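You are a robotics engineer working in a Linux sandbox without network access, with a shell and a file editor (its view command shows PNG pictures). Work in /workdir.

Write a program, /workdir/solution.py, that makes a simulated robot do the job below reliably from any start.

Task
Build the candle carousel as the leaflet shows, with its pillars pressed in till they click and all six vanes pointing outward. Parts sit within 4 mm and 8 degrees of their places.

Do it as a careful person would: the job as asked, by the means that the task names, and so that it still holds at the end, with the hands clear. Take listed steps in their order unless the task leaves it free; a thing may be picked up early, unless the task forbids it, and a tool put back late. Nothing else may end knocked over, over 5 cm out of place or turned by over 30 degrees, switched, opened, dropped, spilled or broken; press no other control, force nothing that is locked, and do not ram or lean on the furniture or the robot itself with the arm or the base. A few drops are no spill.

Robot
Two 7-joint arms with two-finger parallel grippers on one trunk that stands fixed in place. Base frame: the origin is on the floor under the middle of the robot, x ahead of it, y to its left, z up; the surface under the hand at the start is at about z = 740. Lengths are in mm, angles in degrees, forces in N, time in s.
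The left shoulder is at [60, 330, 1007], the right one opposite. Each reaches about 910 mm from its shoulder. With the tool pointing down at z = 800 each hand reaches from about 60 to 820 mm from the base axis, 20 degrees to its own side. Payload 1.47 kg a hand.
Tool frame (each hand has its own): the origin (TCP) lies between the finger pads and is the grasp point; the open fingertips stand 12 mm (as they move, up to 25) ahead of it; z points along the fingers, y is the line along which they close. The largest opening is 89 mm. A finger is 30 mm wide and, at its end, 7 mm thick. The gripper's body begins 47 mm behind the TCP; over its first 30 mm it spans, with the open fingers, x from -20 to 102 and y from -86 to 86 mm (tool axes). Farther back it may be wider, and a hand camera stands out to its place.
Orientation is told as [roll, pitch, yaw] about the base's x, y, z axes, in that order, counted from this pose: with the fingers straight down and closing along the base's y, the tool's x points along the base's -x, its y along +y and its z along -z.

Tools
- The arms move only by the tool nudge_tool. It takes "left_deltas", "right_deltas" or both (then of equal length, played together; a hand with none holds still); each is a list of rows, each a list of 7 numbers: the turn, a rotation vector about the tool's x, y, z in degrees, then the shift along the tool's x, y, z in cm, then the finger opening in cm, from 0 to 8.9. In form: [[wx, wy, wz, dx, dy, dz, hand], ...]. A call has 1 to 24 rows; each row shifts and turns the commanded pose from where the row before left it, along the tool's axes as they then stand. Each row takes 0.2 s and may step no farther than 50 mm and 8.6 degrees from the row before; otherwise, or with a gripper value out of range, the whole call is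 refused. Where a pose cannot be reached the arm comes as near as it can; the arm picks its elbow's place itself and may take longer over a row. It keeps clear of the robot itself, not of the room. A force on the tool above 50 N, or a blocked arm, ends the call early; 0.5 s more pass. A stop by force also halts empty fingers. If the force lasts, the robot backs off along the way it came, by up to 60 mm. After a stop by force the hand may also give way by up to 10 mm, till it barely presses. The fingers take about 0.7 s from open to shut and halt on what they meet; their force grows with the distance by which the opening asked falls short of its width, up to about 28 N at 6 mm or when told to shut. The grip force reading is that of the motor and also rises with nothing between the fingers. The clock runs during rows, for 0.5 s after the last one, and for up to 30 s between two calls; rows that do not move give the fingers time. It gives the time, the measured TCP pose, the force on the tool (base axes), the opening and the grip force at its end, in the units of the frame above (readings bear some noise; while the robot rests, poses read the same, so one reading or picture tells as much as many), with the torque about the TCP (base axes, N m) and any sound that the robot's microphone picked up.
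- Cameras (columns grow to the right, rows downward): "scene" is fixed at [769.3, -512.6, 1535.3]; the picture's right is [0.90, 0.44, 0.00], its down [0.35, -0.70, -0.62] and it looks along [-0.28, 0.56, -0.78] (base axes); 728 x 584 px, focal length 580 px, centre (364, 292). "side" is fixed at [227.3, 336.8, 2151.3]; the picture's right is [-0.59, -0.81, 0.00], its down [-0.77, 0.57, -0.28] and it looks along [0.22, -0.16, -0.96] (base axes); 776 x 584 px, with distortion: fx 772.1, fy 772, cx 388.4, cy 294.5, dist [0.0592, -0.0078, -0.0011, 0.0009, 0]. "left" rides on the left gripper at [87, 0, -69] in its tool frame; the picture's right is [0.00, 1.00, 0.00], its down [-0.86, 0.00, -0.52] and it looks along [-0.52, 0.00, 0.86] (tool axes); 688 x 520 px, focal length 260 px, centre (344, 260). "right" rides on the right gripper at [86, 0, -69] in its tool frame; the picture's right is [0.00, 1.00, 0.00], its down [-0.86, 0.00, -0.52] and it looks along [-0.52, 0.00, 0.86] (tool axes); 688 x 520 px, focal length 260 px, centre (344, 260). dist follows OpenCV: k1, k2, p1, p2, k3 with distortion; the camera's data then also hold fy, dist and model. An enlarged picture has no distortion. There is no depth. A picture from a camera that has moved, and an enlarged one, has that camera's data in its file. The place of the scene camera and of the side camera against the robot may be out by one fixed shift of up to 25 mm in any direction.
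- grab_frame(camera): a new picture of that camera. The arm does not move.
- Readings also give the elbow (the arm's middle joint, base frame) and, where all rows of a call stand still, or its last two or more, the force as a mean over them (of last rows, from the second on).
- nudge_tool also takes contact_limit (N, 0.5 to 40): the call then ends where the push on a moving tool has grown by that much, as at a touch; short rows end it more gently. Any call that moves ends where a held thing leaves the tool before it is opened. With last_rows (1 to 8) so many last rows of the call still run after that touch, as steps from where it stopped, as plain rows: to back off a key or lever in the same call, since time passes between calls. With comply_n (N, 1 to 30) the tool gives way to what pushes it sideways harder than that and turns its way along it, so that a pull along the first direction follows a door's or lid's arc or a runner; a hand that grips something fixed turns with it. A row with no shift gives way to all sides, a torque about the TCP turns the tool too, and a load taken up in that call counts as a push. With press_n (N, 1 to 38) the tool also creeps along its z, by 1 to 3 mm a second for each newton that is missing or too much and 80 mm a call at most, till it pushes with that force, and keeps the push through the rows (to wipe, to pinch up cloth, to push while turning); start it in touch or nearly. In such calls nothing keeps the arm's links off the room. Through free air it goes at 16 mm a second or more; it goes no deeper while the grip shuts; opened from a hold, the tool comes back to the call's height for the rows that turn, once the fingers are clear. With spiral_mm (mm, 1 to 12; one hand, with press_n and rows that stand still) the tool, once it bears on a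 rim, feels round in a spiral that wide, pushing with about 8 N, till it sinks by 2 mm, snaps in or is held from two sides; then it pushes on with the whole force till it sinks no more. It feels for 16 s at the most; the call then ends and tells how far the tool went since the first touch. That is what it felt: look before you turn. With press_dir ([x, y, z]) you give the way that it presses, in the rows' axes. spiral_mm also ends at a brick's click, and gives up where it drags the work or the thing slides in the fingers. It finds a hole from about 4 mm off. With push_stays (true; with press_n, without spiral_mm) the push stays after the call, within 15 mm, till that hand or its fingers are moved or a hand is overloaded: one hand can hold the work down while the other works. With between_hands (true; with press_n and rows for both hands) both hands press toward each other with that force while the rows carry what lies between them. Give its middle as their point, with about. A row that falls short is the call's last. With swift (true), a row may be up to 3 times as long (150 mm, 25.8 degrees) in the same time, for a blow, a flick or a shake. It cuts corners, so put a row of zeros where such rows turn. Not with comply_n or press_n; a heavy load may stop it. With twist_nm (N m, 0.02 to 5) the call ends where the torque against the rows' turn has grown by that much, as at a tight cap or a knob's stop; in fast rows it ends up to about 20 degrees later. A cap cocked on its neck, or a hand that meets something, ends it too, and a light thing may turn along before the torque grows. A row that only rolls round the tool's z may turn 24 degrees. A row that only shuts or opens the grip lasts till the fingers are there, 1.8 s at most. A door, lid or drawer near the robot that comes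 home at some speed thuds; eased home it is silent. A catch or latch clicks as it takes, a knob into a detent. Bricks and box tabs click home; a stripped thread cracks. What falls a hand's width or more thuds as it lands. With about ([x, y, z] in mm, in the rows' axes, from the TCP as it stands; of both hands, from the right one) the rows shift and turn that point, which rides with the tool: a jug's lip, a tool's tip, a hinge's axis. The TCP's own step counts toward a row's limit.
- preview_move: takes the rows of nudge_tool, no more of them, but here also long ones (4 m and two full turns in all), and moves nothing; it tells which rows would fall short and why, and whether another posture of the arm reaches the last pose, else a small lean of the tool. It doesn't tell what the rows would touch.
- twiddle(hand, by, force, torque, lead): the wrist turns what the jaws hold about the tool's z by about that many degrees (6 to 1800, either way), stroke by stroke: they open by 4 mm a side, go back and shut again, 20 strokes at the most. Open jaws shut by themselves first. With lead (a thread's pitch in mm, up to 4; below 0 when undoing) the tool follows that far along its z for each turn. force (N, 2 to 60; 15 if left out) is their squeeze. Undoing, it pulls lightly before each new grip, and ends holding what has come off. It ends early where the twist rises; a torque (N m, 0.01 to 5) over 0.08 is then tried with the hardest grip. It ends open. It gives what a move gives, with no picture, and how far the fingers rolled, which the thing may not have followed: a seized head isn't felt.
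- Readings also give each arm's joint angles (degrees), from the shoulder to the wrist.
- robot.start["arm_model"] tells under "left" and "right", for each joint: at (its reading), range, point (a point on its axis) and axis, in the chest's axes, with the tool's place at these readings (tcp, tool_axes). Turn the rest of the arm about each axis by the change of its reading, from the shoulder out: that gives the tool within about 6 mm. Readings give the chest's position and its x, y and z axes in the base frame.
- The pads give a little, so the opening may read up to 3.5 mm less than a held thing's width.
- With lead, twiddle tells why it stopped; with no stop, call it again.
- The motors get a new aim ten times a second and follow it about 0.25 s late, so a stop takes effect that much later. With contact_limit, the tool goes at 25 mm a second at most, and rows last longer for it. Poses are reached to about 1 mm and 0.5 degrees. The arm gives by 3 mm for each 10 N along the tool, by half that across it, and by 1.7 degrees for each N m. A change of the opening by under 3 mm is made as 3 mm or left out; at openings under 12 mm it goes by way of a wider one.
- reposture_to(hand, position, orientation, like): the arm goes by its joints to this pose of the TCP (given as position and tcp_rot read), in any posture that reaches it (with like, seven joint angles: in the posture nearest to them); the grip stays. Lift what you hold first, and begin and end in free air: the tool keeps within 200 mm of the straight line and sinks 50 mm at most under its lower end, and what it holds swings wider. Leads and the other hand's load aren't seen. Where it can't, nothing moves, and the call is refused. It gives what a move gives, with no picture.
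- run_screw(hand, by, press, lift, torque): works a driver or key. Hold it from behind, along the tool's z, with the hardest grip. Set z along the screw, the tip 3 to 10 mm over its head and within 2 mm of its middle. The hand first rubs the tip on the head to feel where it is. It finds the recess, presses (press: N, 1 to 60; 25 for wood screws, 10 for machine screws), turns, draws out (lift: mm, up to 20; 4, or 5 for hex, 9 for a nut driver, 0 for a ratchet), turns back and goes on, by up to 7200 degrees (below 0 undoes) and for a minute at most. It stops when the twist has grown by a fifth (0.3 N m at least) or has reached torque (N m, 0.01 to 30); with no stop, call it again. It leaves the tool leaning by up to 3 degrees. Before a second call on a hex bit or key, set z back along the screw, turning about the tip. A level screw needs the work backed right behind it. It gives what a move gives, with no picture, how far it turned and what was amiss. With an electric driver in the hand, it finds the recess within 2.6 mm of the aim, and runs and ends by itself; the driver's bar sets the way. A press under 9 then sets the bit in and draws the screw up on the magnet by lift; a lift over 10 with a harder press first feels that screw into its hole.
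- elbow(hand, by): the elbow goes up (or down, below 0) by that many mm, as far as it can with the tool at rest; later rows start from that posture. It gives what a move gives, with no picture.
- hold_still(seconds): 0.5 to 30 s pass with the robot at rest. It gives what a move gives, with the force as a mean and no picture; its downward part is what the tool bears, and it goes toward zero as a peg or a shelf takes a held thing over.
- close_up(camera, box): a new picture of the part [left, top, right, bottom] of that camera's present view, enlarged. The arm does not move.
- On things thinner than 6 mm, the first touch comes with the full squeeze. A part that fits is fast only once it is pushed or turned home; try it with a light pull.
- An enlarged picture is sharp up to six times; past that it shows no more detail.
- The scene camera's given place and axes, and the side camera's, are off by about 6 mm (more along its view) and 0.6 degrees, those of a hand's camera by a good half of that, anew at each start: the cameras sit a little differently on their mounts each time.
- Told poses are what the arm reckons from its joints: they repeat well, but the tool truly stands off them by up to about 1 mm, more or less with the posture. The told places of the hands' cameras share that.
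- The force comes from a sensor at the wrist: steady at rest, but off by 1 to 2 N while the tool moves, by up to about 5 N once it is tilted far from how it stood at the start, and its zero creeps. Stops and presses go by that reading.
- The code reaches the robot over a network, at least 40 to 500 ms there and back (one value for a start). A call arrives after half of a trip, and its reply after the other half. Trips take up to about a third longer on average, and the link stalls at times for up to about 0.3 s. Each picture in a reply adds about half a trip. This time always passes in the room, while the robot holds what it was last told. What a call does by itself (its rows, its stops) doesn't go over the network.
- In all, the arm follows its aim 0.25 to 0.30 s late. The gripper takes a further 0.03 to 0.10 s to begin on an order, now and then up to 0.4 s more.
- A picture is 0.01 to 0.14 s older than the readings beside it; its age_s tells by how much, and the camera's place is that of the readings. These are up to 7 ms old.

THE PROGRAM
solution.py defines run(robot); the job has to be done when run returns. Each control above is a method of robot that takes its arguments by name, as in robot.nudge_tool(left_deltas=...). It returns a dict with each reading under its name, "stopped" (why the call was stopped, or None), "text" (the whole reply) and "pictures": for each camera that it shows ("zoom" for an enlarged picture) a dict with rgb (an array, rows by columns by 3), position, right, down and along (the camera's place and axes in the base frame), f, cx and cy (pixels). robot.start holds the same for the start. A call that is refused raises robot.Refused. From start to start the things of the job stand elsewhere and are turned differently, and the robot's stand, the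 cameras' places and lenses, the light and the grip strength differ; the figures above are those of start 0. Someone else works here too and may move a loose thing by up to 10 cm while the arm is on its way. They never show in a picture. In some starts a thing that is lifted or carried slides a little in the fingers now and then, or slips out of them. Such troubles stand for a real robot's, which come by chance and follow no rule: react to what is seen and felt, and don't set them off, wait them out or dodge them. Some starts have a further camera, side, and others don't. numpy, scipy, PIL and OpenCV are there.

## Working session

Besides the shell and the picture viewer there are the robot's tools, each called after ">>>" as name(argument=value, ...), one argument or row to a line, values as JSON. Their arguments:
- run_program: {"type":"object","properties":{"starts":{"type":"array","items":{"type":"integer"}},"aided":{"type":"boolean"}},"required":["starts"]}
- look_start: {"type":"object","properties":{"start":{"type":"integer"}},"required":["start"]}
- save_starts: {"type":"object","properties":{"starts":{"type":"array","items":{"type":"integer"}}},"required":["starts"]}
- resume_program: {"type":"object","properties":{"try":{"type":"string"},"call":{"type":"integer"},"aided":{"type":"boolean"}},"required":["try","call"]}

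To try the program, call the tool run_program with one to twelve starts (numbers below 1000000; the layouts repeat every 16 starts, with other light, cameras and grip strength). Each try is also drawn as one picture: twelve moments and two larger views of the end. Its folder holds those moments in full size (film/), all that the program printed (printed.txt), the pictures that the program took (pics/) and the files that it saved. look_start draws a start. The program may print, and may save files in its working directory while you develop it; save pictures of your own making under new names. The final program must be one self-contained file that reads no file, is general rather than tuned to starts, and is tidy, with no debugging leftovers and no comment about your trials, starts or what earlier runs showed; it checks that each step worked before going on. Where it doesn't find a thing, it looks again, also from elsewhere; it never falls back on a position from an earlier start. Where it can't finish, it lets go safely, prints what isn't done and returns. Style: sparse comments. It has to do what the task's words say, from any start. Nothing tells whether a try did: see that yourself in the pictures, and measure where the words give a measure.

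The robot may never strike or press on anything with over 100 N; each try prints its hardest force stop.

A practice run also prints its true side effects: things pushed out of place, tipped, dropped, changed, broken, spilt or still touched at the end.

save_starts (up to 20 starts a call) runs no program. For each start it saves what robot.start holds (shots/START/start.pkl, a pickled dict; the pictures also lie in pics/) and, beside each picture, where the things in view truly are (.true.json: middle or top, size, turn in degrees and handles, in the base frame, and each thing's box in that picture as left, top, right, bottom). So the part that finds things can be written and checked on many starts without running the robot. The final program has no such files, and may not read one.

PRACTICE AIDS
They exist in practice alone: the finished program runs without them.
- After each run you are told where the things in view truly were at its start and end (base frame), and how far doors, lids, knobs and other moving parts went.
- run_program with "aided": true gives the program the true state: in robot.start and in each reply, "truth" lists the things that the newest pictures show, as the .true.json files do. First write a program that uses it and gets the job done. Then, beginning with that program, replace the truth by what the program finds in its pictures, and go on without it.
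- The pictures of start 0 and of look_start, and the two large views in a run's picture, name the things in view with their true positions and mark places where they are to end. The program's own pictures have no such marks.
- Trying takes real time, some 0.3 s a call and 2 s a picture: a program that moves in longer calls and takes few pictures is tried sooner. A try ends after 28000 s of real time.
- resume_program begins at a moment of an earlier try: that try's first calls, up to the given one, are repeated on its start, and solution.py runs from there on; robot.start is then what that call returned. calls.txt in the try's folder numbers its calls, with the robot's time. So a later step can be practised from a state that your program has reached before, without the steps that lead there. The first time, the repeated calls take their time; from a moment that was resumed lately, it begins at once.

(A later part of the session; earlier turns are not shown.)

```bash
cd /workdir && cp keep/final_024.py solution.py && cat src/10_geom.py src/20_parts.py
```

```text
"""Builds the candle carousel in the leaflet's order with two arms and their hand cameras.

Lengths are in mm and angles in degrees. A pose is a 4 x 4 matrix in the robot's base frame.
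"""
from collections import namedtuple
from functools import cache, lru_cache
from itertools import chain

import cv2
import numpy as np
from scipy.optimize import least_squares
from scipy.spatial import ConvexHull
from scipy.spatial.transform import Rotation

X, Y, Z = np.eye(3)
DOWN = np.diag([-1.0, 1.0, -1.0])
norm = np.linalg.norm


class Setback(Exception):
    """A step did not work; the caller may look again and retry."""


class Missing(Setback):
    """A part is not where it was thought to be."""

    def __init__(self, part, why):
        super().__init__(why)
        self.part = part


# ---------------------------------------------------------------- geometry

def unit(v):
    v = np.asarray(v, float)
    return v / np.maximum(norm(v, axis=-1, keepdims=True), 1e-12)


def turn(axis, degrees):
    x, y, z = axis
    k = np.array([[0, -z, y], [z, 0, -x], [-y, x, 0.0]])
    a = np.radians(degrees)[..., None, None]
    return np.eye(3) + np.sin(a) * k + (1 - np.cos(a)) * (k @ k)


def spin(rotvec):
    return Rotation.from_rotvec(rotvec, degrees=True).as_matrix()


def rotvec(r):
    return Rotation.from_matrix(r).as_rotvec(degrees=True)


def pose(r=np.eye(3), p=(0, 0, 0)):
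    r, p = np.asarray(r, float), np.asarray(p, float)
    t = np.zeros(np.broadcast_shapes(r.shape[:-2], p.shape[:-1]) + (4, 4))
    t[..., :3, :3], t[..., :3, 3], t[..., 3, 3] = r, p, 1
    return t


def upright(p, yaw=0.0):
    return pose(turn(Z, yaw), p)


def inv(t):
    r = np.swapaxes(t[..., :3, :3], -1, -2)
    return pose(r, -(r @ t[..., :3, 3:])[..., 0])


def apply(t, points):
    points = np.asarray(points, float)
    if points.ndim == 1:
        return t[..., :3, :3] @ points + t[..., :3, 3]
    return points @ np.swapaxes(t[..., :3, :3], -1, -2) + t[..., None, :3, 3]


def shifted(t, by):
    return pose(p=by) @ t


def backed(t, by):
    return t @ pose(p=-np.multiply.outer(by, Z))


def polar(radius, degrees, z=0.0):
    a = np.radians(degrees)
    return np.stack(np.broadcast_arrays(radius * np.cos(a), radius * np.sin(a), z), -1)


def heading(v):
    return np.degrees(np.arctan2(v[..., 1], v[..., 0]))


def between(a, b):
    return np.degrees(np.arccos(np.clip(np.sum(unit(a) * unit(b), -1), -1, 1)))


def angle_about(axis, a, b):
    return np.degrees(np.arctan2(np.sum(np.cross(a, b) * axis, -1),
                                 np.sum(a * b, -1) - np.sum(a * axis, -1) * np.sum(b * axis, -1)))


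def swing(a, b):
    """The least rotation that takes direction a to direction b."""
    return spin(unit(np.cross(a, b) + 1e-9 * X) * between(a, b))


def wrapped(degrees, period=360.0):
    return (degrees + period / 2) % period - period / 2


def grid(*axes):
    return np.stack(np.meshgrid(*axes, indexing="ij"), -1).reshape(-1, len(axes)).astype(float)


def resampled(items, count):
    return items[np.linspace(0, len(items) - 1, count).astype(int)]


def thinned(items, most):
    return resampled(items, min(most, len(items)))


def coordinates(t):
    """A tool pose as position, lean from straight down (two numbers) and turn about its own axis."""
    lean = swing(-Z, t[:3, 2])
    return np.r_[t[:3, 3], rotvec(lean)[:2], heading((lean.T @ t[:3, :3] @ DOWN)[:, 0])]


def tool_pose(c):
    c = np.asarray(c, float)
    return pose(spin(c[..., 3:] * (1, 1, 0)) @ turn(Z, c[..., 5]) @ DOWN, c[..., :3])


def through(points, steps):
    """Tool poses along straight lines through the given coordinates, with a length of step for each line."""
    way = [points[0][None]]
    for a, b, step in zip(points, points[1:], np.broadcast_to(steps, len(points) - 1)):
        d = b - a
        n = int(np.ceil(max(norm(d[:3]) / step, (norm(d[3:5]) + abs(d[5])) / np.clip(step / 3, 3, 8))))
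        way.append(np.linspace(a, b, n + 1)[1:])
    return tool_pose(np.concatenate(way if sum(map(len, way)) > 1 else way * 2))


def apart(a, b):
    """The distance and the angle between two poses."""
    cosine = (np.sum(a[..., :3, :3] * b[..., :3, :3], (-1, -2)) - 1) / 2
    return norm(a[..., :3, 3] - b[..., :3, 3], axis=-1), np.degrees(np.arccos(cosine.clip(-1, 1)))
# ---------------------------------------------------------------- the parts, as unions of convex pieces

RED, GREEN, BROWN, WOOD, PALE, WHITE, PAPER, TABLE, ANY = range(9)
TABLE_Z, BOARD_TOP, BASE_TOP, PILLAR_RING, CUP_RING = 740.0, 18.0, 20.0, 66.0, 88.0


class Piece:
    def __init__(self, vertices, colour=ANY):
        self.vertices, self.colour = np.asarray(vertices, float), colour
        self.hull = ConvexHull(self.vertices)
        self.planes = np.unique(self.hull.equations.round(4), axis=0)
        self.low, self.high = self.vertices.min(0), self.vertices.max(0)

    def outside(self, points):
        return (points @ self.planes[:, :3].T + self.planes[:, 3]).max(-1)

    def hides(self, eye, points):
        at_eye = self.planes[:, :3] @ eye + self.planes[:, 3]
        rate = (points - eye) @ self.planes[:, :3].T
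        t = -at_eye / np.where(np.abs(rate) < 1e-9, 1e-9, rate)
        return np.where(rate < 0, t, 0).max(1) < np.where(rate >= 0, t, 1).min(1).clip(max=1)

    def edges(self, spacing):
        """Rows of point, tangent and the normals of the two faces that meet there."""
        rows, normals = [], self.hull.equations[:, :3]
        for i, (face, others) in enumerate(zip(self.hull.simplices, self.hull.neighbors)):
            for k, j in enumerate(others):
                if i < j and normals[i] @ normals[j] < 0.9999:
                    a, b = self.vertices[np.delete(face, k)]
                    n = int(np.ceil(norm(b - a) / spacing))
                    rows += [[a + (b - a) * (s + 0.5) / n, unit(b - a), normals[i], normals[j]] for s in range(n)]
        return np.array(rows)

    def skin(self, spacing, rng):
        """Rows of point and normal, spread over the surface."""
        corners = self.vertices[self.hull.simplices]
        area = norm(np.cross(corners[:, 1] - corners[:, 0], corners[:, 2] - corners[:, 0]), axis=1) / 2
        faces = rng.choice(len(area), int(area.sum() / spacing ** 2) + 8, p=area / area.sum())
        points = np.einsum("nk,nkj->nj", rng.dirichlet(np.ones(3), len(faces)), corners[faces])
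        return np.stack([points, self.hull.equations[faces, :3]], 1)


def lathe(profile, colour=ANY, at=(0, 0, 0), sides=32):
    return Piece(np.concatenate([polar(r, np.arange(sides) * 360 / sides, z) for r, z in profile]) + at, colour)


def block(xs, ys, zs, colour=ANY):
    return Piece(grid(xs, ys, zs), colour)


def hole(centre, radius, square_at=None):
    """Edge rows for the dark mouth of a hole in a face that looks up."""
    if square_at is None:
        a = np.arange(0, 360, 20.0)
        points = polar(radius, a)
    else:
        a = np.repeat(np.arange(4) * 90.0, 4) + square_at
        points = polar(radius, a) + polar(radius, a + 90) * np.tile([-0.66, -0.22, 0.22, 0.66], 4)[:, None]
    up = np.tile(Z, (len(a), 1))
    return np.stack([points + centre, polar(1, a + 90), up, up], 1)


class Shape:
    """A part. Its z axis points up when it is in place; `order` is its symmetry about z (0: round).

    The first piece is the one to search for. `seats` are poses over a surface that it has besides lying on it.
    """

    def __init__(self, name, pieces, holes=(), order=0, spacing=1.5, seats=(), lies=20.0):
        self.name, self.pieces, self.order = name, pieces, order
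        rng = np.random.default_rng(0)
        edges, skin, colours = [], [], []
        for piece in pieces:
            rest = [other for other in pieces if other is not piece]
            e, s = piece.edges(spacing), piece.skin(spacing, rng)
            for other in rest:
                least = (0.05 if other.colour == piece.colour else -0.05) - (e[:, 1, 2] ** 2 > 0.5) * 0.04
                e = e[other.outside(e[:, 0]) > least]
                s = s[other.outside(s[:, 0]) > 0.05]
            edges.append(e)
            skin.append(s)
            colours += [piece.colour] * len(s)
        self.edges = np.concatenate(edges + list(holes))
        self.mouth = np.arange(len(self.edges)) >= sum(map(len, edges))
        self.edge_colours = np.repeat([piece.colour for piece in pieces] + [ANY], [*map(len, edges), self.mouth.sum()])
        self.crease = self.mouth | (np.sum(self.edges[:, 2] * self.edges[:, 3], 1) < 0.8)
        mixed = rng.permutation(len(colours))
        mixed = mixed[np.array(colours)[mixed] != ANY]
        self.skin, self.colours = np.concatenate(skin)[mixed], np.array(colours)[mixed]
        self.area = len(mixed) * spacing ** 2
        self.holes = np.array([rows[:, 0].mean(0) for rows in holes]).reshape(-1, 3)
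        self.key = skin[0][:, 0].mean(0)
        self.corners = np.concatenate([piece.vertices for piece in pieces])
        self.middle = (self.corners.min(0) + self.corners.max(0)) / 2
        self.radius = norm(self.corners - self.middle, axis=1).max()
        self.foot, self.top = self.corners[:, 2].min() * Z, self.corners[:, 2].max() * Z
        points = np.concatenate([self.corners, self.edges[~self.mouth, 0]])
        self.cloud = points[np.unique(points // 1.5, axis=0, return_index=True)[1]]
        _, first, self.cell = np.unique(self.cloud // 7, axis=0, return_index=True, return_inverse=True)
        self.sparse = self.cloud[first]
        self.lying = [rest for rest in self.stable_poses(np.concatenate(skin)[:, 0].mean(0))
                      if apply(rest, self.middle)[2] < lies and self.may_lie(rest)]
        self.turned_over = pose(turn(X, 180.0), 2 * self.key * (0, 1, 1))
        propped = [shifted(rest, 13 * Z) for rest in self.lying if order == 0 and abs(rest[2, 2]) < 0.5]
        self.rests = np.array([*seats, *self.lying, *propped])

    def may_lie(self, at):
        """Discs are not looked for upside down, as their outline alone would always fit."""
        return self.order < 2 or at[2, 2] > -0.65

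    def distance(self, points, far):
        """From points to the surface, up to `far` and never overrated."""
        best = np.full(points.shape[:-1], far, float)
        for piece in self.pieces:
            rough = norm(np.maximum(np.maximum(piece.low - points, points - piece.high), 0), axis=-1)
            close = rough < best
            exact = piece.outside(points[close])
            best[close] = np.minimum(best[close], np.where(exact > 0, np.maximum(exact, rough[close]), exact))
        return best

    def stable_poses(self, centre):
        hull, found = ConvexHull(self.corners), {}
        for face, plane in zip(hull.simplices, hull.equations):
            shares = np.linalg.solve((self.corners[face] - centre).T + 1e-9 * np.eye(3), plane[:3])
            if shares.min() > -0.12 * shares.sum():
                name = tuple(np.round(plane[:3] * 4)) if self.order == 1 else round(between(plane[:3], Z) / 8)
                found[name] = pose(swing(plane[:3], -Z), -plane[3] * Z)
        return list(found.values())


def blade():
    half = [(5.0, 5.0), (61.5, 19.6), (64.2, 19.8), (66.5, 18.7), (67.9, 16.6), (70.4, 6.0), (70.9, 0.0)]
    flat = [(x, side * y, z) for x, y in half for side in (-1, 1) for z in (-1, 1)]
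    return Piece(apply(BLADE, flat), PALE)


BLADE = pose(turn(X, 30.0), (0, 0, 11.5))
PILLAR_ANGLES, CUP_ANGLES = 45.0 + 90 * np.arange(4), 90.0 * np.arange(4)
TOADSTOOL_ANGLES, VANE_ANGLES = 120.0 * np.arange(3), 60.0 * np.arange(6)
SEATED = [np.eye(4)]

BASE = Shape(
    "base",
    [lathe([(107, -BASE_TOP), (108, 1 - BASE_TOP), (108, -0.8), (107.2, 0)], WOOD, sides=48)]
    + [lathe(profile, ANY, at, 24) for at in polar(CUP_RING, CUP_ANGLES)
       for profile in ([(16, 0), (16, 2)], [(10.5, 2), (10.5, 16)])],
    [hole(at, 3.95) for at in polar(PILLAR_RING, PILLAR_ANGLES, -1)] + [hole(-Z, 3.0)],
    order=4, spacing=3.0, seats=[pose(p=BASE_TOP * Z)], lies=0)
TURNTABLE = Shape(
    "turntable",
    [lathe([(43, 0), (43, 11.5), (42.5, 12)], GREEN), lathe([(7, 12), (7, 61), (4, 66)], WOOD),
     lathe([(2.5, 66), (2.5, 144.3), (1.8, 145)], sides=16), lathe([(1.8, -16), (2.5, -15.3), (2.5, 0)], sides=16)],
    [hole(at, 3.9) for at in polar(29, TOADSTOOL_ANGLES, 11)],
    order=3, seats=SEATED, lies=78)
TOADSTOOL = Shape(
    "toadstool",
    [lathe([(12, 23.8), (12, 28.3), (9.8, 33.3), (5, 38.2)], RED), lathe([(7.5, 0), (5.6, 23.8)], WHITE),
     lathe([(2.8, -8.7), (3.5, -8), (3.5, 0)], WOOD, sides=16)],
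    spacing=1.0, seats=SEATED, lies=30)
PILLAR = Shape(
    "pillar",
    [lathe([(5.5, 18), (7.2, 42), (5.3, 87)], BROWN), lathe([(8, 0), (8, 14), (5.5, 18)], BROWN),
     lathe([(5.3, 87), (8, 92), (8, 105)], BROWN), lathe([(3.6, 105), (3.6, 115.5), (2.2, 117)], WOOD, sides=16),
     lathe([(2.8, -12), (3.6, -11), (3.6, 0)], WOOD, sides=16)],
    seats=SEATED)
PLATE = Shape(
    "top plate",
    [Piece([turn(Z, a) @ (64, y, z) for a in CUP_ANGLES for y in (-46, 46) for z in (0, 8)], PALE),
     lathe([(12, 8), (12, 22)], BROWN)],
    [hole(at, 4.3) for at in polar(PILLAR_RING, PILLAR_ANGLES, 8)] + [hole(22 * Z, 3.5)],
    order=4, spacing=2.0, seats=[pose(p=8 * Z)])
CANDLE = Shape(
    "candle",
    [lathe([(6.2, 0), (6.9, 1), (6.9, 66), (2, 74)], RED), lathe([(0.55, 74), (0.55, 79)], sides=8)],
    seats=[pose(p=-16 * Z)], lies=45)
HUB = Shape(
    "hub",
    [lathe([(41, 0), (41, 11.5), (40.5, 12)], RED), lathe([(9, 12), (9, 29), (6, 33)], RED)],
    [hole(polar(30, a, 11), 3.8, a) for a in VANE_ANGLES],
    order=6)
VANE = Shape(
    "vane",
    [blade(), block((-5.9, 5.9), (-5.9, 5.9), (0, 19.9), PALE), block((-3.5, 3.5), (-3.5, 3.5), (-10.7, 0), PALE)],
    order=1, spacing=1.0, seats=SEATED + [pose(turn(X, flip), 1.5 * Z) @ inv(BLADE) for flip in (0, 180)])
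BOARD = Shape(
    "board", [block((-140, 140), (-135, 135), (0, BOARD_TOP), WOOD)],
    order=2, spacing=4.0, seats=SEATED, lies=0)
LEAFLET = Shape(
    "leaflet", [Piece(grid((0, 304), (-215, 215), (-3, 0)) @ turn(Y, -60.0).T, PAPER)],
    order=1, spacing=6.0, seats=SEATED, lies=0)
CLUTTER = Shape(
    "things on a board", [block((-150, 150), (-150, 150), (0, 160), WOOD)],
    order=2, spacing=20.0, seats=SEATED, lies=0)
```

```bash
cd /workdir && cat src/30_kin.py src/40_world.py src/50_arm.py
```

```text
# ---------------------------------------------------------------- the gripper and the arm's kinematics

EYE = np.array([87.0, 0, -69])
WIDE_OPEN = 88.0


def tip(opening):
    """How far the fingertips stand ahead of the TCP."""
    return np.sqrt(55 ** 2 - ((opening - 18) / 2) ** 2) - 30


def gripper_boxes(opening):
    """Boxes (x, y and z ranges) that cover the half of the gripper with y > 0; the first is the finger's pad."""
    h, t = opening / 2, tip(opening)
    return np.array([
        [-15.4, 15.4, h, h + 7.2, t - 40, t], [-12, 12, h + 1, h + 10, t - 40, t - 3],
        [-8.5, 8.5, h + 1, h + 13.5, t - 40, t - 6.5], [-14, 14, min(h + 2, 30), h + 19, -50, t - 36],
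        [-7.5, 7.5, h + 10, h + 33, -50, t - 45], [-7.5, 7.5, h + 10, 55 + 0.75 * h, -70 - 0.4 * h, t - 54],
        [-25, 25, 0, 52, -62, -47], [-30, 30, 0, 52, -95, -62], [-38, 38, 0, 52, -190, -95],
        [-60, -30, 0, 20, -122, -79], [73, 111, 0, 15, -100, -62], [35, 85, 0, 6, -126, -85],
    ]).reshape(-1, 3, 2)


def box_distance(boxes, points):
    """From points in the tool's frame to the nearest of the mirrored boxes; below 0 inside."""
    x, y, z = (np.float32(c) for c in (points[..., 0], np.abs(points[..., 1]), points[..., 2]))
    best = np.full(x.shape, 1e4, np.float32)
    for (x0, x1), (y0, y1), (z0, z1) in np.float32(boxes):
        dx, dz = np.maximum(x0 - x, x - x1), np.maximum(z0 - z, z - z1)
        dy = np.maximum(y0 - y, y - y1) if y0 else y - y1
        deep = np.maximum(np.maximum(dx, dy), dz)
        away = np.sqrt(np.maximum(dx, 0) ** 2 + np.maximum(dy, 0) ** 2 + np.maximum(dz, 0) ** 2)
        best = np.minimum(best, np.where(deep < 0, deep, away))
    return best


def gripper_points(opening, dense=False):
    """The corners of the boxes, or points all over them."""
    counts = [(9, 3, 11)] + [(5, 3, 9)] * 2 + [(4, 4, 4)] * 9 if dense else [(2, 2, 2)] * 12
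    points = np.concatenate([grid(*(np.linspace(*span, k) for span, k in zip(box, n))) for box, n in zip(gripper_boxes(opening), counts)])
    return np.concatenate([points, points * (1, -1, 1)])


def two_turns(w1, w2, a, b, branch):
    """Angles such that turn(w1) @ turn(w2) @ a = b."""
    c, n = w1 @ w2, np.cross(w1, w2)
    p, q = (c * (a @ w2) - b @ w1) / (c * c - 1), (c * (b @ w1) - a @ w2) / (c * c - 1)
    rest = (np.sum(a * a, -1) - p ** 2 - q ** 2 - 2 * p * q * c) / (n @ n)
    middle = p[..., None] * w1 + q[..., None] * w2 + branch * np.sqrt(np.maximum(rest, 0))[..., None] * n
    return angle_about(w1, middle, b), angle_about(w2, a, middle), rest >= 0


class Kinematics:
    """Closed-form postures of one arm, one for each angle of its last joint."""
    LAST = np.arange(-168.0, 169.0, 8.0)

    def __init__(self, model, chest, chest_axes):
        axes = np.array(chest_axes, float).T
        self.at = np.array(model["at"], float)
        self.low, self.high = np.array(model["range"], float).T
        self.points, self.axes = np.array(model["point"]) @ axes.T + chest, unit(np.array(model["axis"]) @ axes.T)
        self.tool = pose(spin(rotvec(axes @ np.array(model["tool_axes"]).T)), axes @ model["tcp"] + chest)
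        self.shoulder = self.points[0]
        self.branch = min((1, -1), key=lambda b: norm(self.solve(self.tool, self.at[6], b)[0] - self.at[3:]))

    def solve(self, tool, last, branch):
        """Joints 4 to 7, the elbow, the wrist and the reach to spare."""
        s, e, w = self.points[[0, 3, 5]]
        moved = tool @ inv(self.tool)
        hand = moved[..., :3, :3] @ turn(self.axes[6], self.at[6] - last)
        wrist = apply(moved, self.points[6]) + hand @ (w - self.points[6])
        upper, fore, span = norm(s - e), norm(w - e), norm(wrist - s, axis=-1)
        now = angle_about(self.axes[3], s - e, w - e)
        cosine = (upper ** 2 + fore ** 2 - span ** 2) / (2 * upper * fore)
        t4 = np.sign(now) * np.degrees(np.arccos(cosine.clip(-1, 1))) - now
        r4 = turn(self.axes[3], t4)
        t5, t6, found = two_turns(self.axes[4], self.axes[5], ((s - wrist)[..., None, :] @ hand)[..., 0, :], (s - e) @ r4 + e - w, branch)
        r3 = hand @ np.swapaxes(r4 @ turn(self.axes[4], t5) @ turn(self.axes[5], t6), -1, -2)
        middle = (self.low + self.high)[3:] / 2
        q = wrapped(np.stack([t4, t5, t6, last - self.at[6] + 0 * t4], -1) + self.at[3:] - middle) + middle
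        return q, r3 @ (e - s) + s, wrist, np.where(found, upper + fore - span, -100)

    def swivel(self, elbow, wrist):
        return np.abs(angle_about(unit(wrist - self.shoulder), Z, elbow - self.shoulder))

    def best(self, tools, least=6.0):
        """The easiest posture for each pose: its strain (inf if there is none), joints 4 to 7, elbow and wrist."""
        q, elbow, wrist, spare = self.solve(tools[:, None], self.LAST, self.branch)
        swivel, room = self.swivel(elbow, wrist), np.minimum(q - self.low[3:], self.high[3:] - q).min(-1)
        strain = (swivel / 20) ** 2 + (np.maximum(0, 50 - spare) / 22) ** 2 + (np.maximum(0, 35 - room) / 15) ** 2
        strain = np.where((spare > least) & (room > 10) & (swivel < 35), strain + np.clip((30 - q[..., 2]) / 25, 0, 2), np.inf)
        return [a[np.arange(len(tools)), strain.argmin(-1)] for a in (strain, q, elbow, wrist)]

    def natural(self, tool):
        _, q, _, wrist = self.best(tool[None])
        return np.r_[-heading(wrist[0] - self.shoulder), 0, 0, q[0]]

    def forward(self, q):
        """The tool's pose, and a point and the direction of each joint's axis."""
        t, points, axes = np.eye(4) + np.zeros(q.shape[:-1] + (1, 1)), [], []
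        for i, (point, axis) in enumerate(zip(self.points, self.axes)):
            points.append(apply(t, point))
            axes.append(t[..., :3, :3] @ axis)
            r = turn(axis, q[..., i] - self.at[i])
            t = t @ pose(r, point - r @ point)
        return t @ self.tool, np.stack(points, -2), np.stack(axes, -2)

    def track(self, ways, joints):
        """The joints along ways of equal length, moved as little as can be, and how far the tool strays."""
        q, passed, stray = np.tile(joints, (len(ways), 1)), [], np.zeros(len(ways))
        for goal in np.swapaxes(ways, 0, 1):
            for _ in range(2):
                tool, points, axes = self.forward(q)
                rates = np.concatenate([np.cross(axes, tool[:, None, :3, 3] - points) / 300, axes], -1)
                error = np.c_[(goal - tool)[:, :3, 3] / 300, np.cross(tool[:, :3, :3], goal[:, :3, :3], axis=1).sum(-1) / 2]
                ease = np.radians(0.25 * (np.maximum(0, 30 - q + self.low) - np.maximum(0, 30 + q - self.high)))
                wanted = error - np.einsum("njk,nj->nk", rates, ease)
                step = rates @ np.linalg.solve(np.swapaxes(rates, 1, 2) @ rates + 1e-4 * np.eye(6), wanted[..., None])
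                q = np.clip(q + np.degrees(step[..., 0] + ease).clip(-40, 40), self.low, self.high)
            passed.append(q)
            stray = np.maximum(stray, 300 * norm(error, axis=1))
        return np.stack(passed, 1), stray


# ---------------------------------------------------------------- what stands where

def paint(image, points, value):
    cv2.fillConvexPoly(image, cv2.convexHull(np.rint(points).clip(-20000, 20000).astype(np.int32)), value)


class Thing:
    def __init__(self, shape, at):
        self.shape, self.pose, self.origin = shape, at, at
        self.parent, self.seat, self.hand, self.quality, self.clicked = None, None, None, 0.0, False

    @property
    def middle(self):
        return apply(self.pose, self.shape.middle)


def hulls(things):
    return [apply(thing.pose, piece.vertices) for thing in things for piece in thing.shape.pieces]


class World:
    """The table, the wall along its left edge and the things that have been found."""
    FAR = 25.0

    def __init__(self):
        self.things, self.table = [], TABLE_Z
        self.low, self.high = np.array([200.0, -750.0]), np.array([1200.0, 600.0])

    def all(self, *shapes):
        return [t for t in self.things if t.shape in shapes]

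    def standing(self, *without):
        return [t for t in self.things if not t.hand and t not in without]

    def family(self, root):
        """A thing and all that is seated on it."""
        return [root] + [member for child in self.things if child.parent is root for member in self.family(child)]

    def arrange(self, root):
        for thing in self.family(root)[1:]:
            thing.pose = thing.parent.pose @ thing.seat

    def relief(self):
        """A function that gives the height of the table, board, base or plate under points."""
        corner, heights = np.array([0, -1000]), np.full((2000, 1400), self.table, np.float32)
        for slab in self.all(BOARD, BASE) + [plate for plate in self.all(PLATE) if not plate.hand]:
            points = apply(slab.pose, slab.shape.pieces[0].vertices)
            paint(heights, points[:, :2] - corner, float(points[:, 2].max()))

        def under(points):
            cells = np.rint(points[..., :2] - corner).clip(0, (1399, 1999)).astype(int)
            return heights[cells[..., 1], cells[..., 0]]

        return under

    def from_wall(self, points):
        return self.high[1] + 10 - points[..., 1]

    def distance(self, points, things, far=FAR):
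        flat = points.reshape(-1, 3)
        best = np.minimum(np.minimum(flat[:, 2] - self.table, self.from_wall(flat)), far)
        for thing in things:
            near = np.flatnonzero(np.sum((flat - thing.middle) ** 2, 1) < (thing.shape.radius + far) ** 2)
            if len(near):
                best[near] = thing.shape.distance(apply(inv(thing.pose), flat[near]), best[near])
        return best.reshape(points.shape[:-1])

    def gaps(self, tools, opening, things, far=FAR):
        """The least gap between the gripper and anything else, for each tool pose."""
        boxes, back = gripper_boxes(opening), inv(tools)
        gap = self.distance(apply(tools, gripper_points(opening)), things, far).min(1)
        for thing in things:
            shape, local = thing.shape, back @ thing.pose
            near = np.flatnonzero(box_distance(boxes, apply(local, shape.middle)) - shape.radius < gap)
            if len(near):
                rough = box_distance(boxes, apply(local[near], shape.sparse))
                gap[near] = np.minimum(gap[near], rough.min(1))
                i, j = np.nonzero((rough < np.minimum(gap[near], 8)[:, None] + 8)[:, shape.cell])
                points = np.einsum("nij,nj->ni", local[near[i], :3, :3], shape.cloud[j]) + local[near[i], :3, 3]
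                np.minimum.at(gap, near[i], box_distance(boxes, points))
        return gap


# ---------------------------------------------------------------- moving an arm

class Arm:
    def __init__(self, robot, side, world):
        self.robot, self.side, self.world = robot, side, world
        self.kin = Kinematics(robot.start["arm_model"][side], robot.start["chest position"], robot.start["chest axes"])
        self.lens, self.tint = np.eye(4), None
        self.other, self.held, self.grasp, self.hold, self.clicks = None, None, None, None, 0
        self.read(robot.start)
        self.opening = min(self.width, WIDE_OPEN)
        self.troubles, self.rng = [], np.random.default_rng(0)

    @property
    def home(self):
        left = [min(self.world.low[0] + 300, 620), self.world.high[1] - 170, 1110, 0, -12, 100]
        return tool_pose(left if self.side == "left" else [360, -600, 1110, 0, -8, -100])

    def read(self, reply):
        self.tool = pose(Rotation.from_euler("xyz", reply[self.side + "_tcp_rot"], degrees=True).as_matrix() @ DOWN,
                         reply[self.side + "_position"])
        self.width, self.joints = reply[self.side + "_grip_width"], np.array(reply[self.side + "_joint angles"])
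        self.force = np.array(reply[self.side + "_force"])
        self.clicks += any(word in str(reply.get("heard")) for word in ("snap", "click"))
        if self.held:
            self.held.pose = self.tool @ self.hold
        return reply

    def rows(self, way):
        steps = inv(way[:-1]) @ way[1:]
        return np.c_[rotvec(steps[:, :3, :3]), steps[:, :3, 3] / 10, np.full(len(steps), self.opening / 10)].tolist()

    def nudge(self, rows, **options):
        for i in range(0, len(rows), 24):
            reply = self.read(self.robot.nudge_tool(**{self.side + "_deltas": rows[i:i + 24]}, **options))
            self.check_grip(reply)
            if reply["stopped"] or any("out of reach" in key for key in reply):
                break
        return reply

    def check_grip(self, reply):
        if self.held and self.opening == 0 and ("left the tool" in (reply["stopped"] or "") or self.width < 0.4 * self.grasp.width):
            lost, self.held.hand, self.held = self.held, None, None
            raise Missing(lost, "the %s slipped out of the fingers" % lost.shape.name)

    def settle(self):
        self.check_grip(self.read(self.robot.hold_still(seconds=0.5)))

    def fingers(self, opening):
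        self.opening = float(np.clip(opening, 0, WIDE_OPEN))
        return self.nudge(self.rows(np.array([self.tool] * 2)))

    def glide(self, *goals, step=30.0, **options):
        """Straight lines from where the tool is, with a step for each; the reply says whether a touch ended them."""
        points = np.array([coordinates(tool) for tool in (self.tool, *goals)])
        points[:, 5] = np.unwrap(points[:, 5], period=360)
        return self.nudge(self.rows(through(points, step)), **options)

    def balls(self, tools):
        """The centres of a row of balls from the fingers to the shoulder."""
        _, _, elbow, wrist = self.kin.best(tools)
        return np.stack([backed(tools, d)[:, :3, 3] for d in (5, 110, 215, 275)] + [wrist + (elbow - wrist) * s for s in (0, 0.3, 0.6, 1)]
                        + [elbow + (self.kin.shoulder - elbow) * s for s in (0.33, 0.67, 1)], 1)

    def link_gaps(self, tools, things, other, hands_meet=False):
        """The least gap of the forearm from the things, and of the arm from the other, whose tool is at `other`."""
        mine, theirs = self.balls(tools), self.other.balls(other[None])[0]
        radii = np.array([-200 if hands_meet else 40] + [75] * 10)
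        gap = (self.world.distance(mine[:, 2:7], things, 130) - (48, 52, 65, 65, 65)).min(1)
        return np.minimum(gap, (norm(mine[:, :, None] - theirs, axis=-1) - radii - radii[:, None]).min((1, 2)))

    def margins(self, way, opening=None):
        world, things = self.world, [t for t in self.world.things if t is not self.held]
        gap = np.minimum(world.gaps(way, opening or self.opening or self.width, things), self.link_gaps(way, things, self.other.tool))
        if self.held:
            gap = np.minimum(gap, world.distance(apply(way @ self.hold, self.held.shape.sparse), things).min(1))
        return gap

    def way_out(self, tool):
        """The best straight shift from a tight place to one with room all round."""
        if self.margins(tool[None])[0] > 18:
            return np.zeros(3)
        slanted = unit(polar(np.repeat((0.25, 0.6, 1.5), 8), np.arange(24) * 45.0, 1))
        shifts = np.r_[[Z, -tool[:3, 2]], slanted][:, None] * np.array([4, 9, 15, 22, 30, 39, 49, 60, 72, 85, 100, 116, 134])[:, None]
        tools = shifted(tool, shifts.reshape(-1, 3))
        gaps = np.where(np.isfinite(self.kin.best(tools)[0]), self.margins(tools), -20).reshape(shifts.shape[:2])
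        cost = np.cumsum(0.3 + 20 * np.exp(-gaps / 2), 1) + np.maximum(21 - gaps, 0) * 1.5 + 1 - unit(shifts)[..., 2]
        return shifts.reshape(-1, 3)[cost.argmin()]

    def plain_vias(self, a, b):
        for lift, s, t, upright_turn in grid((-1, 0, 30, 65, 105, 150, 200), (0, 0.3), (0, 0.3), (0, 1)):
            via = np.array([a + (b - a) * s, b + (a - b) * t])
            if lift >= 0:
                via[:, 2] = max(a[2], b[2]) + lift
            if upright_turn:
                via[:, 3:] = (*a[3:5] * 0.3, a[5]), (*b[3:5] * 0.3, b[5])
            if lift >= 0 or s == t == 0:
                yield via, 0.5 * lift - s - t + upright_turn * (2 + norm(a[3:5]) + norm(b[3:5]))

    def random_vias(self, a, b):
        """Ways round things, with the tool leaning away from the shoulder to reach farther."""
        for _ in range(250):
            via = a + (b - a) * (self.rng.random((2, 1)) * 0.5 + [[0], [0.5]])
            detour = self.rng.normal(size=(2, 6)) * (70, 70, 35, 8, 8, 25) * self.rng.random() + self.rng.uniform(0, 170) * np.eye(6)[2]
            detour[:, 3:5] += np.cross(unit(via[:, :3] - self.kin.shoulder), Z)[:, :2] * self.rng.uniform(0, 25)
            yield via + detour, 0.2 * np.abs(detour).sum()

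    def ways(self, goal, vias):
        """The ways that the arm can follow, as lists of coordinates, the short, low and easy ones first."""
        start, options, costs = coordinates(self.tool), [], []
        a, into = start + np.r_[self.way_out(self.tool), 0, 0, 0], np.r_[self.way_out(goal), 0, 0, 0]
        for extra in (0, 360, -360):
            b = coordinates(goal) + into
            b[5] = a[5] + wrapped(b[5] - a[5]) + extra
            for via, cost in vias(a, b) if abs(b[5] - a[5]) < 380 else ():
                options.append([start, a, *via, b, b - into])
                costs.append(abs(b[5] - a[5]) + cost)
        n = 30 + int(apart(self.tool, goal)[0] / 25)
        q, stray = self.kin.track(np.array([resampled(through(points, 14), n) for points in options]), self.joints)
        points = self.kin.forward(q[:, -1])[1]
        room, bend = np.minimum(q - self.kin.low, self.kin.high - q).min(-1), q[..., 3]
        stretch = np.minimum(np.minimum(bend[:, 0], bend[:, -1]), 58) - bend.min(1)
        costs += 4 * np.maximum(0, self.kin.swivel(points[:, 3], points[:, 5]) - 25) + 6 * np.maximum(0, 20 - room[:, -1])
        costs += 3 * np.maximum(0, np.abs(q[:, -1, 4]) - 80) + 12 * np.maximum(stretch, 0)
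        return [options[i] for i in np.argsort(costs) if stray[i] < 20 and room[i].min() > min(3, room[i, 0] - 1)]

    def free(self, points, margin):
        """Whether the way keeps the margin, which it may give up near its two ends."""
        way = through(points, 15.0)
        if self.margins(way[1::4] if len(way) > 8 else way).min() < min(margin, self.margins(way[[0, -1]]).min()) - 1.5:
            return False
        gap = self.margins(way)
        gone = np.r_[0, np.cumsum(np.add(*apart(way[:-1], way[1:])))]
        from_ends = np.minimum(gap[0] + 0.1 * gone, gap[-1] + 0.1 * (gone[-1] - gone))
        return np.all(gap >= np.minimum(margin, from_ends - 1.5))

    def route(self, goal):
        fast = 36.0 if self.held else 46.0
        for vias in (self.plain_vias, self.random_vias):
            options, refused = self.ways(goal, vias)[:160], []
            for margin in (20, 10):
                for i, points in enumerate(options):
                    if len(refused) < 4 and i not in refused and self.free(points[1:-1], margin):
                        way = through(points, (12, fast, fast, fast, 10))
                        preview = self.robot.preview_move(**{self.side + "_deltas": self.rows(thinned(way, 25))})
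                        if not any("fall short" in key for key in preview):
                            return way
                        refused.append(i)
        return None

    def raise_elbow(self):
        points = self.kin.forward(self.joints)[1]
        strain, _, elbow, _ = self.kin.best(self.tool[None])
        if np.isfinite(strain[0]) and self.kin.swivel(points[3], points[5]) > 14 and elbow[0, 2] > points[3, 2] + 3:
            self.check_grip(self.read(self.robot.elbow(hand=self.side, by=float(elbow[0, 2] - points[3, 2] + 3))))

    def follow(self, way):
        """Plays the way, with a pause to raise the elbow wherever it would swing out to the wall."""
        rows = self.rows(way)
        while rows:
            elbows = self.kin.forward(self.kin.track(way[None, -len(rows):], self.joints)[0][0])[1][:, 3]
            close = self.world.from_wall(elbows) < 140
            n = max(2, close.argmax()) if close.any() else 24
            reply, rows = self.nudge(rows[:n]), rows[n:]
            if reply["stopped"]:
                raise Setback("the %s hand was stopped: %s" % (self.side, reply["stopped"]))
            if any("out of reach" in key for key in reply):
                return
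            if close.any():
                self.raise_elbow()

    def unwind(self, yaw):
        """Goes by the joints to the natural posture, high over this hand's side of the table."""
        place = np.array([max(self.world.low[0] + 70, 430), 170 * np.sign(self.home[1, 3]), 1060])
        here = coordinates(self.tool)
        for lean, extra in grid((0, 1), (0, 60, -60)):
            way = self.route(tool_pose(np.r_[place, here[3:5] * lean, here[5] + extra]))
            if way is not None:
                self.follow(way)
                break
        for extra in (0, 45, -45, 90, -90, 180) if self.tool[2, 3] > 1000 else ():
            goal = tool_pose(np.r_[place, 0, 0, yaw + extra])
            if self.kin.best(goal[None])[0][0] < 1.5:
                try:
                    return self.check_grip(self.read(self.robot.reposture_to(
                        hand=self.side, position=place.tolist(), like=self.kin.natural(goal).tolist(),
                        orientation=Rotation.from_matrix(goal[:3, :3] @ DOWN).as_euler("xyz", degrees=True).tolist())))
                except self.robot.Refused:
                    continue

    def travel(self, goal):
        unwound = False
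        for _ in range(4):
            self.raise_elbow()
            twisted = abs(self.joints[4]) > 110 and self.joints[5] < 0 and not self.held and not unwound
            way = None if twisted else self.route(goal)
            if way is not None:
                self.follow(way)
                if max(apart(self.tool, goal)) < 4:
                    return
                debug("short", self.side, self.joints.round(), coordinates(self.tool).round(), coordinates(goal).round())
            elif not unwound:
                debug("unwind", self.side, self.joints.round(), coordinates(self.tool).round(), coordinates(goal).round())
                self.unwind(coordinates(goal)[5])
                unwound = True
            else:
                break
        self.troubles.append(goal)
        raise Setback("no free way for the %s hand" % self.side)

    def park(self):
        if max(apart(self.tool, self.home)) > 12:
            self.travel(self.home)
```

```bash
cd /workdir && cat src/85_steps.py src/88_eyes.py; cat dev/t32.py; cat dev/rv.py
```

```text
# ---------------------------------------------------------------- the leaflet's steps

# A shape, the shape that it sits on, its seats there, how far it goes down from the first touch, and how high it may
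# stop and still count as in. A rotor tips under a peg that lands beside the hole, which leaves less slack.
Step = namedtuple("Step", "shape parent seats depth slack", defaults=[3.0])
STEPS = [
    Step(TURNTABLE, BASE, [pose(p=2 * Z)], 14.0),
    Step(TOADSTOOL, TURNTABLE, pose(p=polar(29, TOADSTOOL_ANGLES, 12)), 8.7, 1.0),
    Step(PILLAR, BASE, pose(p=polar(PILLAR_RING, PILLAR_ANGLES)), 12.0),
    Step(PLATE, BASE, [pose(p=105 * Z)], 42.0),
    Step(CANDLE, BASE, pose(p=polar(CUP_RING, CUP_ANGLES)), 16.0),
    Step(HUB, BASE, [pose(p=135 * Z)], 12.0),
    Step(VANE, HUB, upright(polar(30, VANE_ANGLES, 12), VANE_ANGLES), 10.7, 0.5),
]
STEP_OF = {step.shape: step for step in STEPS}
# After these steps, all parts of these shapes are looked over once more.
REVIEWS = {PILLAR: (TOADSTOOL, PILLAR), VANE: (CANDLE, VANE)}


# ---------------------------------------------------------------- keeping the picture of the table up to date

class Eyes:
    def __init__(self, arms, world):
        self.arms, self.world, self.base, self.height, self.ready = arms, world, None, None, False
        self.cameras = {arm: Camera(arm) for arm in arms}

    def snap(self, arm, *things, border=10.0):
        return self.cameras[arm].snap(np.concatenate([apply(t.pose, t.shape.sparse) for t in things]), border)

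    def views(self, point, distance, radius, count, arm=None, varied=False):
        """Pictures of a place from several sides, by default with the hand on that side."""
        pictures = []
        for hand in [arm] if arm else sorted(self.arms, key=lambda a: norm(a.kin.shoulder - point)):
            if hand.held or hand.other.held:
                continue
            hand.other.park()
            for i in range(count):
                try:
                    self.cameras[hand].go_to_view(point, distance + 90 * varied * (i % 2), pictures, varied)
                except Setback:
                    continue
                pictures.append(self.cameras[hand].snap(point + polar(radius, np.arange(0, 360, 30.0))))
            if len(pictures) >= min(2, count):
                break
        return pictures

    def overview(self, shift):
        world, pictures = self.world, []
        for arm, side in zip(self.arms, (1, -1)):
            arm.travel(tool_pose([400 + shift, 200 * side, 1080 + shift, 0, -10, 10 * side]))
            arm.fingers(WIDE_OPEN)
            pictures.append(self.cameras[arm].whole())
        world.low, world.high = Plan(pictures, world.table).bounds()
        world.things = [t for t in world.things if self.ready and t.shape not in (BOARD, LEAFLET)]
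        plan = Plan(pictures, world.table + BOARD_TOP)
        for shape in (BASE, BOARD, BOARD, LEAFLET)[self.ready:]:
            thing = (Plan(pictures, world.table) if shape is LEAFLET else plan).place(shape, world)
            if thing.quality > (1.3 if shape is BASE else 0.4):
                world.things.append(thing)
        if not world.all(BASE):
            raise Setback("the base was not seen")
        self.base = world.all(BASE)[0]
        return pictures

    def survey(self, shift):
        """Finds the base, the boards, the leaflet and the loose parts; the first time, it calibrates the cameras."""
        world = self.world
        wide, close, areas = self.overview(shift), [], []
        boards = sorted(world.all(BOARD), key=lambda board: -board.middle[1])
        world.things += [Thing(CLUTTER, board.pose) for board in boards]
        try:
            for arm, own, board in zip(self.arms, wide, boards + [None] * 2):
                if not self.ready:
                    close += self.views(self.base.pose[:3, 3], 230, 120, 5, arm, varied=True)
                if board:
                    areas.append((board.middle, [own] + self.views(board.middle, 430, 235, 3)))
        finally:
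            world.things = [t for t in world.things if t.parent or t.shape in (BASE, BOARD, LEAFLET)]
        if not self.ready:
            calibrate(self.base, close)
            self.height, self.ready = self.base.pose[2, 3], True
        everything = [picture for _, pictures in areas for picture in pictures]
        world.low, world.high = Plan(wide + everything, world.table).bounds()
        for thing in world.all(BOARD, LEAFLET):
            fit([thing], everything, world, (10, 10, 0.1), (0.01, 0.01, 4), 10)
        for picture in everything:
            register(picture, world.all(BASE, BOARD), world)
        self.find_parts(areas)

    def find_parts(self, areas):
        """Takes the clear finds first, so that a doubtful one cannot claim what belongs to another part."""
        for least in (0.7, 0.5):
            for shape in (PLATE, TURNTABLE, HUB, CANDLE, TOADSTOOL, PILLAR, VANE):
                for centre, pictures in areas[::-1] if shape in (PILLAR, VANE) else areas:
                    if self.lacking(shape):
                        Search(shape, pictures, self.world).find(self.lacking(shape), centre[:2], 320, least)

    def lacking(self, shape):
        return len(STEP_OF[shape].seats) - len(self.world.all(shape))

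    def hunt(self, shape, near=None):
        """Looks for lacking parts round the place where one was last seen or, without that, all over the table."""
        world = self.world
        if near is None:
            spots = grid(world.low[0] + np.array([140, 400]), np.linspace(world.low[1] + 170, world.high[1] - 150, 4), [world.table])
            looks = [(spot, 430, 240, 3) for spot in sorted(spots, key=lambda spot: norm(spot - self.base.middle))]
        else:
            looks = [(np.r_[near[:2], world.table + BOARD_TOP], *size) for size in ((330, 160, 2), (430, 240, 3))]
        for spot, *size in looks:
            pictures = self.views(spot, *size) if self.lacking(shape) else []
            for picture in pictures:
                register(picture, world.all(BASE, BOARD), world)
            if pictures:
                Search(shape, pictures, world).find(self.lacking(shape), spot[:2], 260, 0.6)

    def fixtures(self):
        """The base and what sits on it, without the rotors' loads."""
        return [t for t in self.world.family(self.base) if t is self.base or t.parent is self.base]

    def follow_carousel(self, pictures):
        """Brings the base and all that sits on it into line with the pictures; says whether they were found there."""
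        world, base = self.world, self.base
        base.pose = upright((*base.pose[:2, 3], self.height), heading(base.pose[:3, 0]))
        rotors = [t for t in world.all(TURNTABLE) + world.all(HUB) if t.parent]
        for rotor in rotors:
            rotor.seat = upright(STEP_OF[rotor.shape].seats[0][:3, 3], heading(rotor.seat[:3, 0]))
        world.arrange(base)
        before = base.pose
        quality = refit(self.fixtures(), pictures, world, (1.5, 1.5, 0.6), (0.15, 0.15, 1.0), base.pose, 0.55, 4)
        debug("carousel", quality, (inv(before) @ base.pose)[:3, 3], rotvec((inv(before) @ base.pose)[:3, :3]))
        if quality < 0.35:
            base.pose = before
        world.arrange(base)
        roofed = any(plate.parent for plate in world.all(PLATE))
        for rotor in [t for t in rotors if quality >= 0.35 and (t.shape is HUB or not roofed)]:
            before = rotor.pose #D
            align_rotor(rotor, pictures, world)
            world.arrange(rotor)
            fit_rotor(rotor, pictures, world)
            debug(rotor.shape.name, 1, (inv(before) @ rotor.pose)[:3, 3], rotvec((inv(before) @ rotor.pose)[:3, :3]))
            rotor.seat = inv(base.pose) @ rotor.pose
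            world.arrange(rotor)
        return quality >= 0.35

    def find_carousel(self, arm):
        """Looks for the base afresh from high above where it stood."""
        world, base, camera = self.world, self.base, self.cameras[arm]
        pictures = []
        for _ in range(2):
            camera.go_to_view(base.pose[:3, 3], 430, pictures)
            pictures.append(camera.snap(base.middle + polar(230, np.arange(0, 360, 30.0))))
        things, world.things = world.things, world.all(BOARD)
        found = Plan(pictures, self.height).place(BASE, world)
        world.things = things
        if found.quality > 1:
            base.pose = upright((*found.pose[:2, 3], self.height), heading(base.pose[:3, 0]))
            world.arrange(base)
            align_holes(base, pictures, world, 9)
            world.arrange(base)
            refit(world.family(base), pictures, world, (4, 4, 0.3), (0.05, 0.05, 10), base.pose)
        if not self.follow_carousel(pictures):
            raise Setback("the base was not found again")

    def expect_carousel(self, arm, pictures):
        if not self.follow_carousel(pictures):
            self.find_carousel(arm)
            raise Setback("the base has been moved")

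    def follow_held(self, arm, pictures, most=np.inf):
        """Measures how the part lies in the fingers, where it may have slid down or swung.

        Says whether it was seen, with its foot no more than `most` from where it was expected.
        """
        part, start = arm.held, arm.tool @ arm.hold
        down = turn(arm.tool[:3, 1], angle_about(arm.tool[:3, 1], arm.tool[:3, 2], -Z))
        frame = pose(down @ arm.tool[:3, :3], apply(arm.tool, (tip(arm.width) - 8) * Z))
        shift, tilt = np.array([0.8, 0.35, 1.2]), np.array([0.7, 2.0, 1.0])

        def tried(at, doubt, wider=1.0):
            part.pose = at
            return fit([part], pictures, self.world, shift * wider, tilt * wider, 2 * wider, frame) - doubt, part.pose

        found = [tried(start, 0, len(pictures))]
        for slid, swung in grid(range(0, 33, 4), (0, 8, -8, 17, -17, 28, -28) if len(pictures) > 1 else [0])[1:]:
            if max(quality for quality, _ in found) < 0.85:
                found.append(tried(frame @ pose(turn(Y, swung), slid * Z) @ inv(frame) @ start, 0.05, len(pictures)))
        quality, at = max(found, key=lambda entry: entry[0])
        if len(pictures) > 1:
            quality, at = tried(at, 0)
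        change = inv(frame) @ at @ inv(start) @ frame #D
        part.pose = at #D
        debug("held", quality, change[:3, 3], rotvec(change[:3, :3]), len(pictures))
        seen = quality > 0.45 and norm(apply(at - start, part.shape.foot)) < most
        if seen:
            arm.hold = inv(arm.tool) @ at
        part.pose = arm.tool @ arm.hold
        return seen

    def side_view(self, arm, before):
        """A picture, if one can be had, that the other hand takes of a held part and of what lies under it."""
        helper, part = arm.other, arm.held
        try:
            self.cameras[helper].go_to_view(apply(part.pose, part.shape.foot), 280, before, slants=(44, 62))
            pictures = [self.snap(helper, part, self.base)]
            register(pictures[0], self.fixtures(), self.world)
        except Setback:
            pictures = []
        helper.park()
        return pictures

    def measure(self, part, pictures):
        """How well a part is seen near its seat, its pose there, and whether that is within bounds."""
        seat = part.pose
        quality = refit([part], pictures, self.world, (0.6, 0.6, 2.5), (2.5, 2.5, 2.5), seat, 0.6, 5)
        found, part.pose = part.pose, seat
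        off = inv(seat) @ found
        debug("check", quality, off[:3, 3], rotvec(off[:3, :3]))
        return quality, found, norm(off[:2, 3]) < 3.0 and off[2, 3] < 2.8 and between(off[:3, 2], Z) < 6.5

    def confirm(self, parts, pictures):
        """Makes sure that parts sit in their seats, with a closer look at any that seems not to."""
        self.follow_carousel(pictures)
        for part in parts:
            quality, found, within = self.measure(part, pictures)
            closer = [] if quality > 0.52 and within else self.views(part.middle, 260, 110, 2)
            if closer:
                self.expect_carousel(closer[0].arm, closer)
                quality, found, within = self.measure(part, closer)
                if quality < 0.42:
                    raise Missing(part, "a %s is not in its place" % part.shape.name)
                if not within:
                    part.parent, part.pose = None, found
                    raise Setback("a %s does not sit well" % part.shape.name)
"""which fallen parts round the carousel can be grasped straight, askew, or swept: t32.py shape n"""
from rv import *
from multiprocessing import Pool
r=Run(23,44); w=r.w; w.low,w.high,th=pickle.load(open('/workdir/v/w52.pkl','rb')); shape=SH[sys.argv[1]]
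later=[s.shape for s in STEPS[[s.shape for s in STEPS].index(shape)+(shape is not HUB and shape is not PLATE):]]
base_things=[Thing(SH[n],p) for n,p in th[:-1] if SH[n] not in later]
def one(i):
    rng=np.random.default_rng(i); w.things=list(base_things); rel=w.relief()
    for _ in range(999):
        at=pose(turn(polar(1,rng.uniform(0,360)),rng.uniform(0,30) if i%3==0 else 0)@turn(Z,rng.uniform(0,360)))@shape.lying[rng.integers(len(shape.lying))]
        at=shifted(at,w.things[0].middle*(1,1,0)+polar(rng.uniform(70,210),rng.uniform(0,360))-apply(at,shape.middle)); pts=apply(at,shape.cloud)
        at=shifted(at,(rel(pts)-pts[:,2]).max()*Z); pts=apply(at,shape.sparse)
        if w.distance(pts+Z,w.things,30.).min()>0: break
    t=Thing(shape,at); w.things.append(t)
    if any(Costs(a,t).usable(10) for a in r.job.arms): return 'straight',0
    g=cheapest(sliding(a,t,o) for a in r.job.arms for o in (0.,22.,28.,36.))
    return ('none',0) if g is NO_ROUTE else ('pinch' if g.opening else 'push',g.cost)
if __name__=='__main__':
    with Pool(2) as P: A=P.map(one,range(int(sys.argv[2])),4)
    print(shape.name,{k:(sum(a[0]==k for a in A),round(np.median([a[1] for a in A if a[0]==k]))) for k in {a[0] for a in A}})
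"""Replay helper for job runs: R=Run(13,10); p=R.pic(22); w=R.world(22,'after')"""
import pickle,glob,sys,time,os
sys.path.insert(0,'/workdir/dev')
from sol import *
import sol
from dv import hcat,vcat
from data import draw, rect
np.set_printoptions(suppress=True,precision=2,linewidth=170)
SH={s.name:s for s in (BASE,TURNTABLE,TOADSTOOL,PILLAR,PLATE,CANDLE,HUB,VANE,BOARD,LEAFLET,CLUTTER)}
class Run:
    def __init__(s,n,start):
        s.d='/workdir/runs/%03d_start%d'%(n,start); s.R=pickle.load(open(s.d+'/rec.pkl','rb'))
        class Rb: Refused=KeyError; start=s.R['start']
        s.job=Job(Rb); s.w=s.job.world; s.w.low,s.w.high=s.R['bounds']; s.arms={a.side:a for a in s.job.arms}
        s.files=sorted((f for f in glob.glob(s.d+'/pics/*.png') if not f.split('/')[-1].startswith('000')),key=lambda f:int(f.split('/')[-1].split('_')[0]))
        for k,a in s.arms.items(): a.lens=s.R['lens'][k]
        s.log=s.R['log']
    def pic(s,i):
        e=s.R['shots'][i]; a=s.arms[e['side']]; a.tool,a.width=e['tool'],e['width']; a.other.tool,a.other.width=e['other']
        a.tint=next(x['tint'] for x in s.R['shots'][::-1] if x['side']==a.side)
        p=Picture(dict(e['shot'],rgb=cv2.imread(s.files[i])[...,::-1].copy()),a); p.entry=e; return p
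    def world(s,i,when='after'):
        st=s.R['end'] if i is None else s.R['shots'][i].get(when) or s.R['shots'][i]['before']
        th=[Thing(SH[n],p) for n,p,*_ in st]
        for a in s.arms.values(): a.held=None
        for t,(n,p,par,seat,hand) in zip(th,st):
            t.parent=None if par is None else th[par]; t.seat=seat; t.hand=hand and s.arms[hand]
            if hand and i is not None:
                a=t.hand; a.held=t; e=s.R['shots'][i]; a.hold=inv(e['tool'] if e['side']==hand else e['other'][0])@p
        s.w.things=th; s.job.eyes.base=s.w.all(BASE)[0]; s.job.eyes.height=s.job.eyes.base.pose[2,3]; return s.w
    def show(s,i,k=1,when='after',box=None,plain=False):
        p=s.pic(i); w=s.world(i,when)
        im=draw(p,[] if plain else [t for t in w.things if t.shape is not LEAFLET],w,k,box(w) if callable(box) else box)
        cv2.putText(im,str(i),(4,16),0,.5,(0,255,255),1); return im
def held(w,m=25): 
    t=next(t for t in w.things if t.hand); v=apply(t.pose,t.shape.sparse); return np.r_[v,v-m*Z]
if __name__=='__main__':
    r=Run(int(sys.argv[1]),int(sys.argv[2])); ims=[r.show(int(a.rstrip('pb')),1,'before' if 'b' in a else 'after',plain='p' in a) for a in sys.argv[3:]]
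    cv2.imwrite('/workdir/v/a.png',vcat([hcat(ims[i:i+2]) for i in range(0,len(ims),2)]))
```

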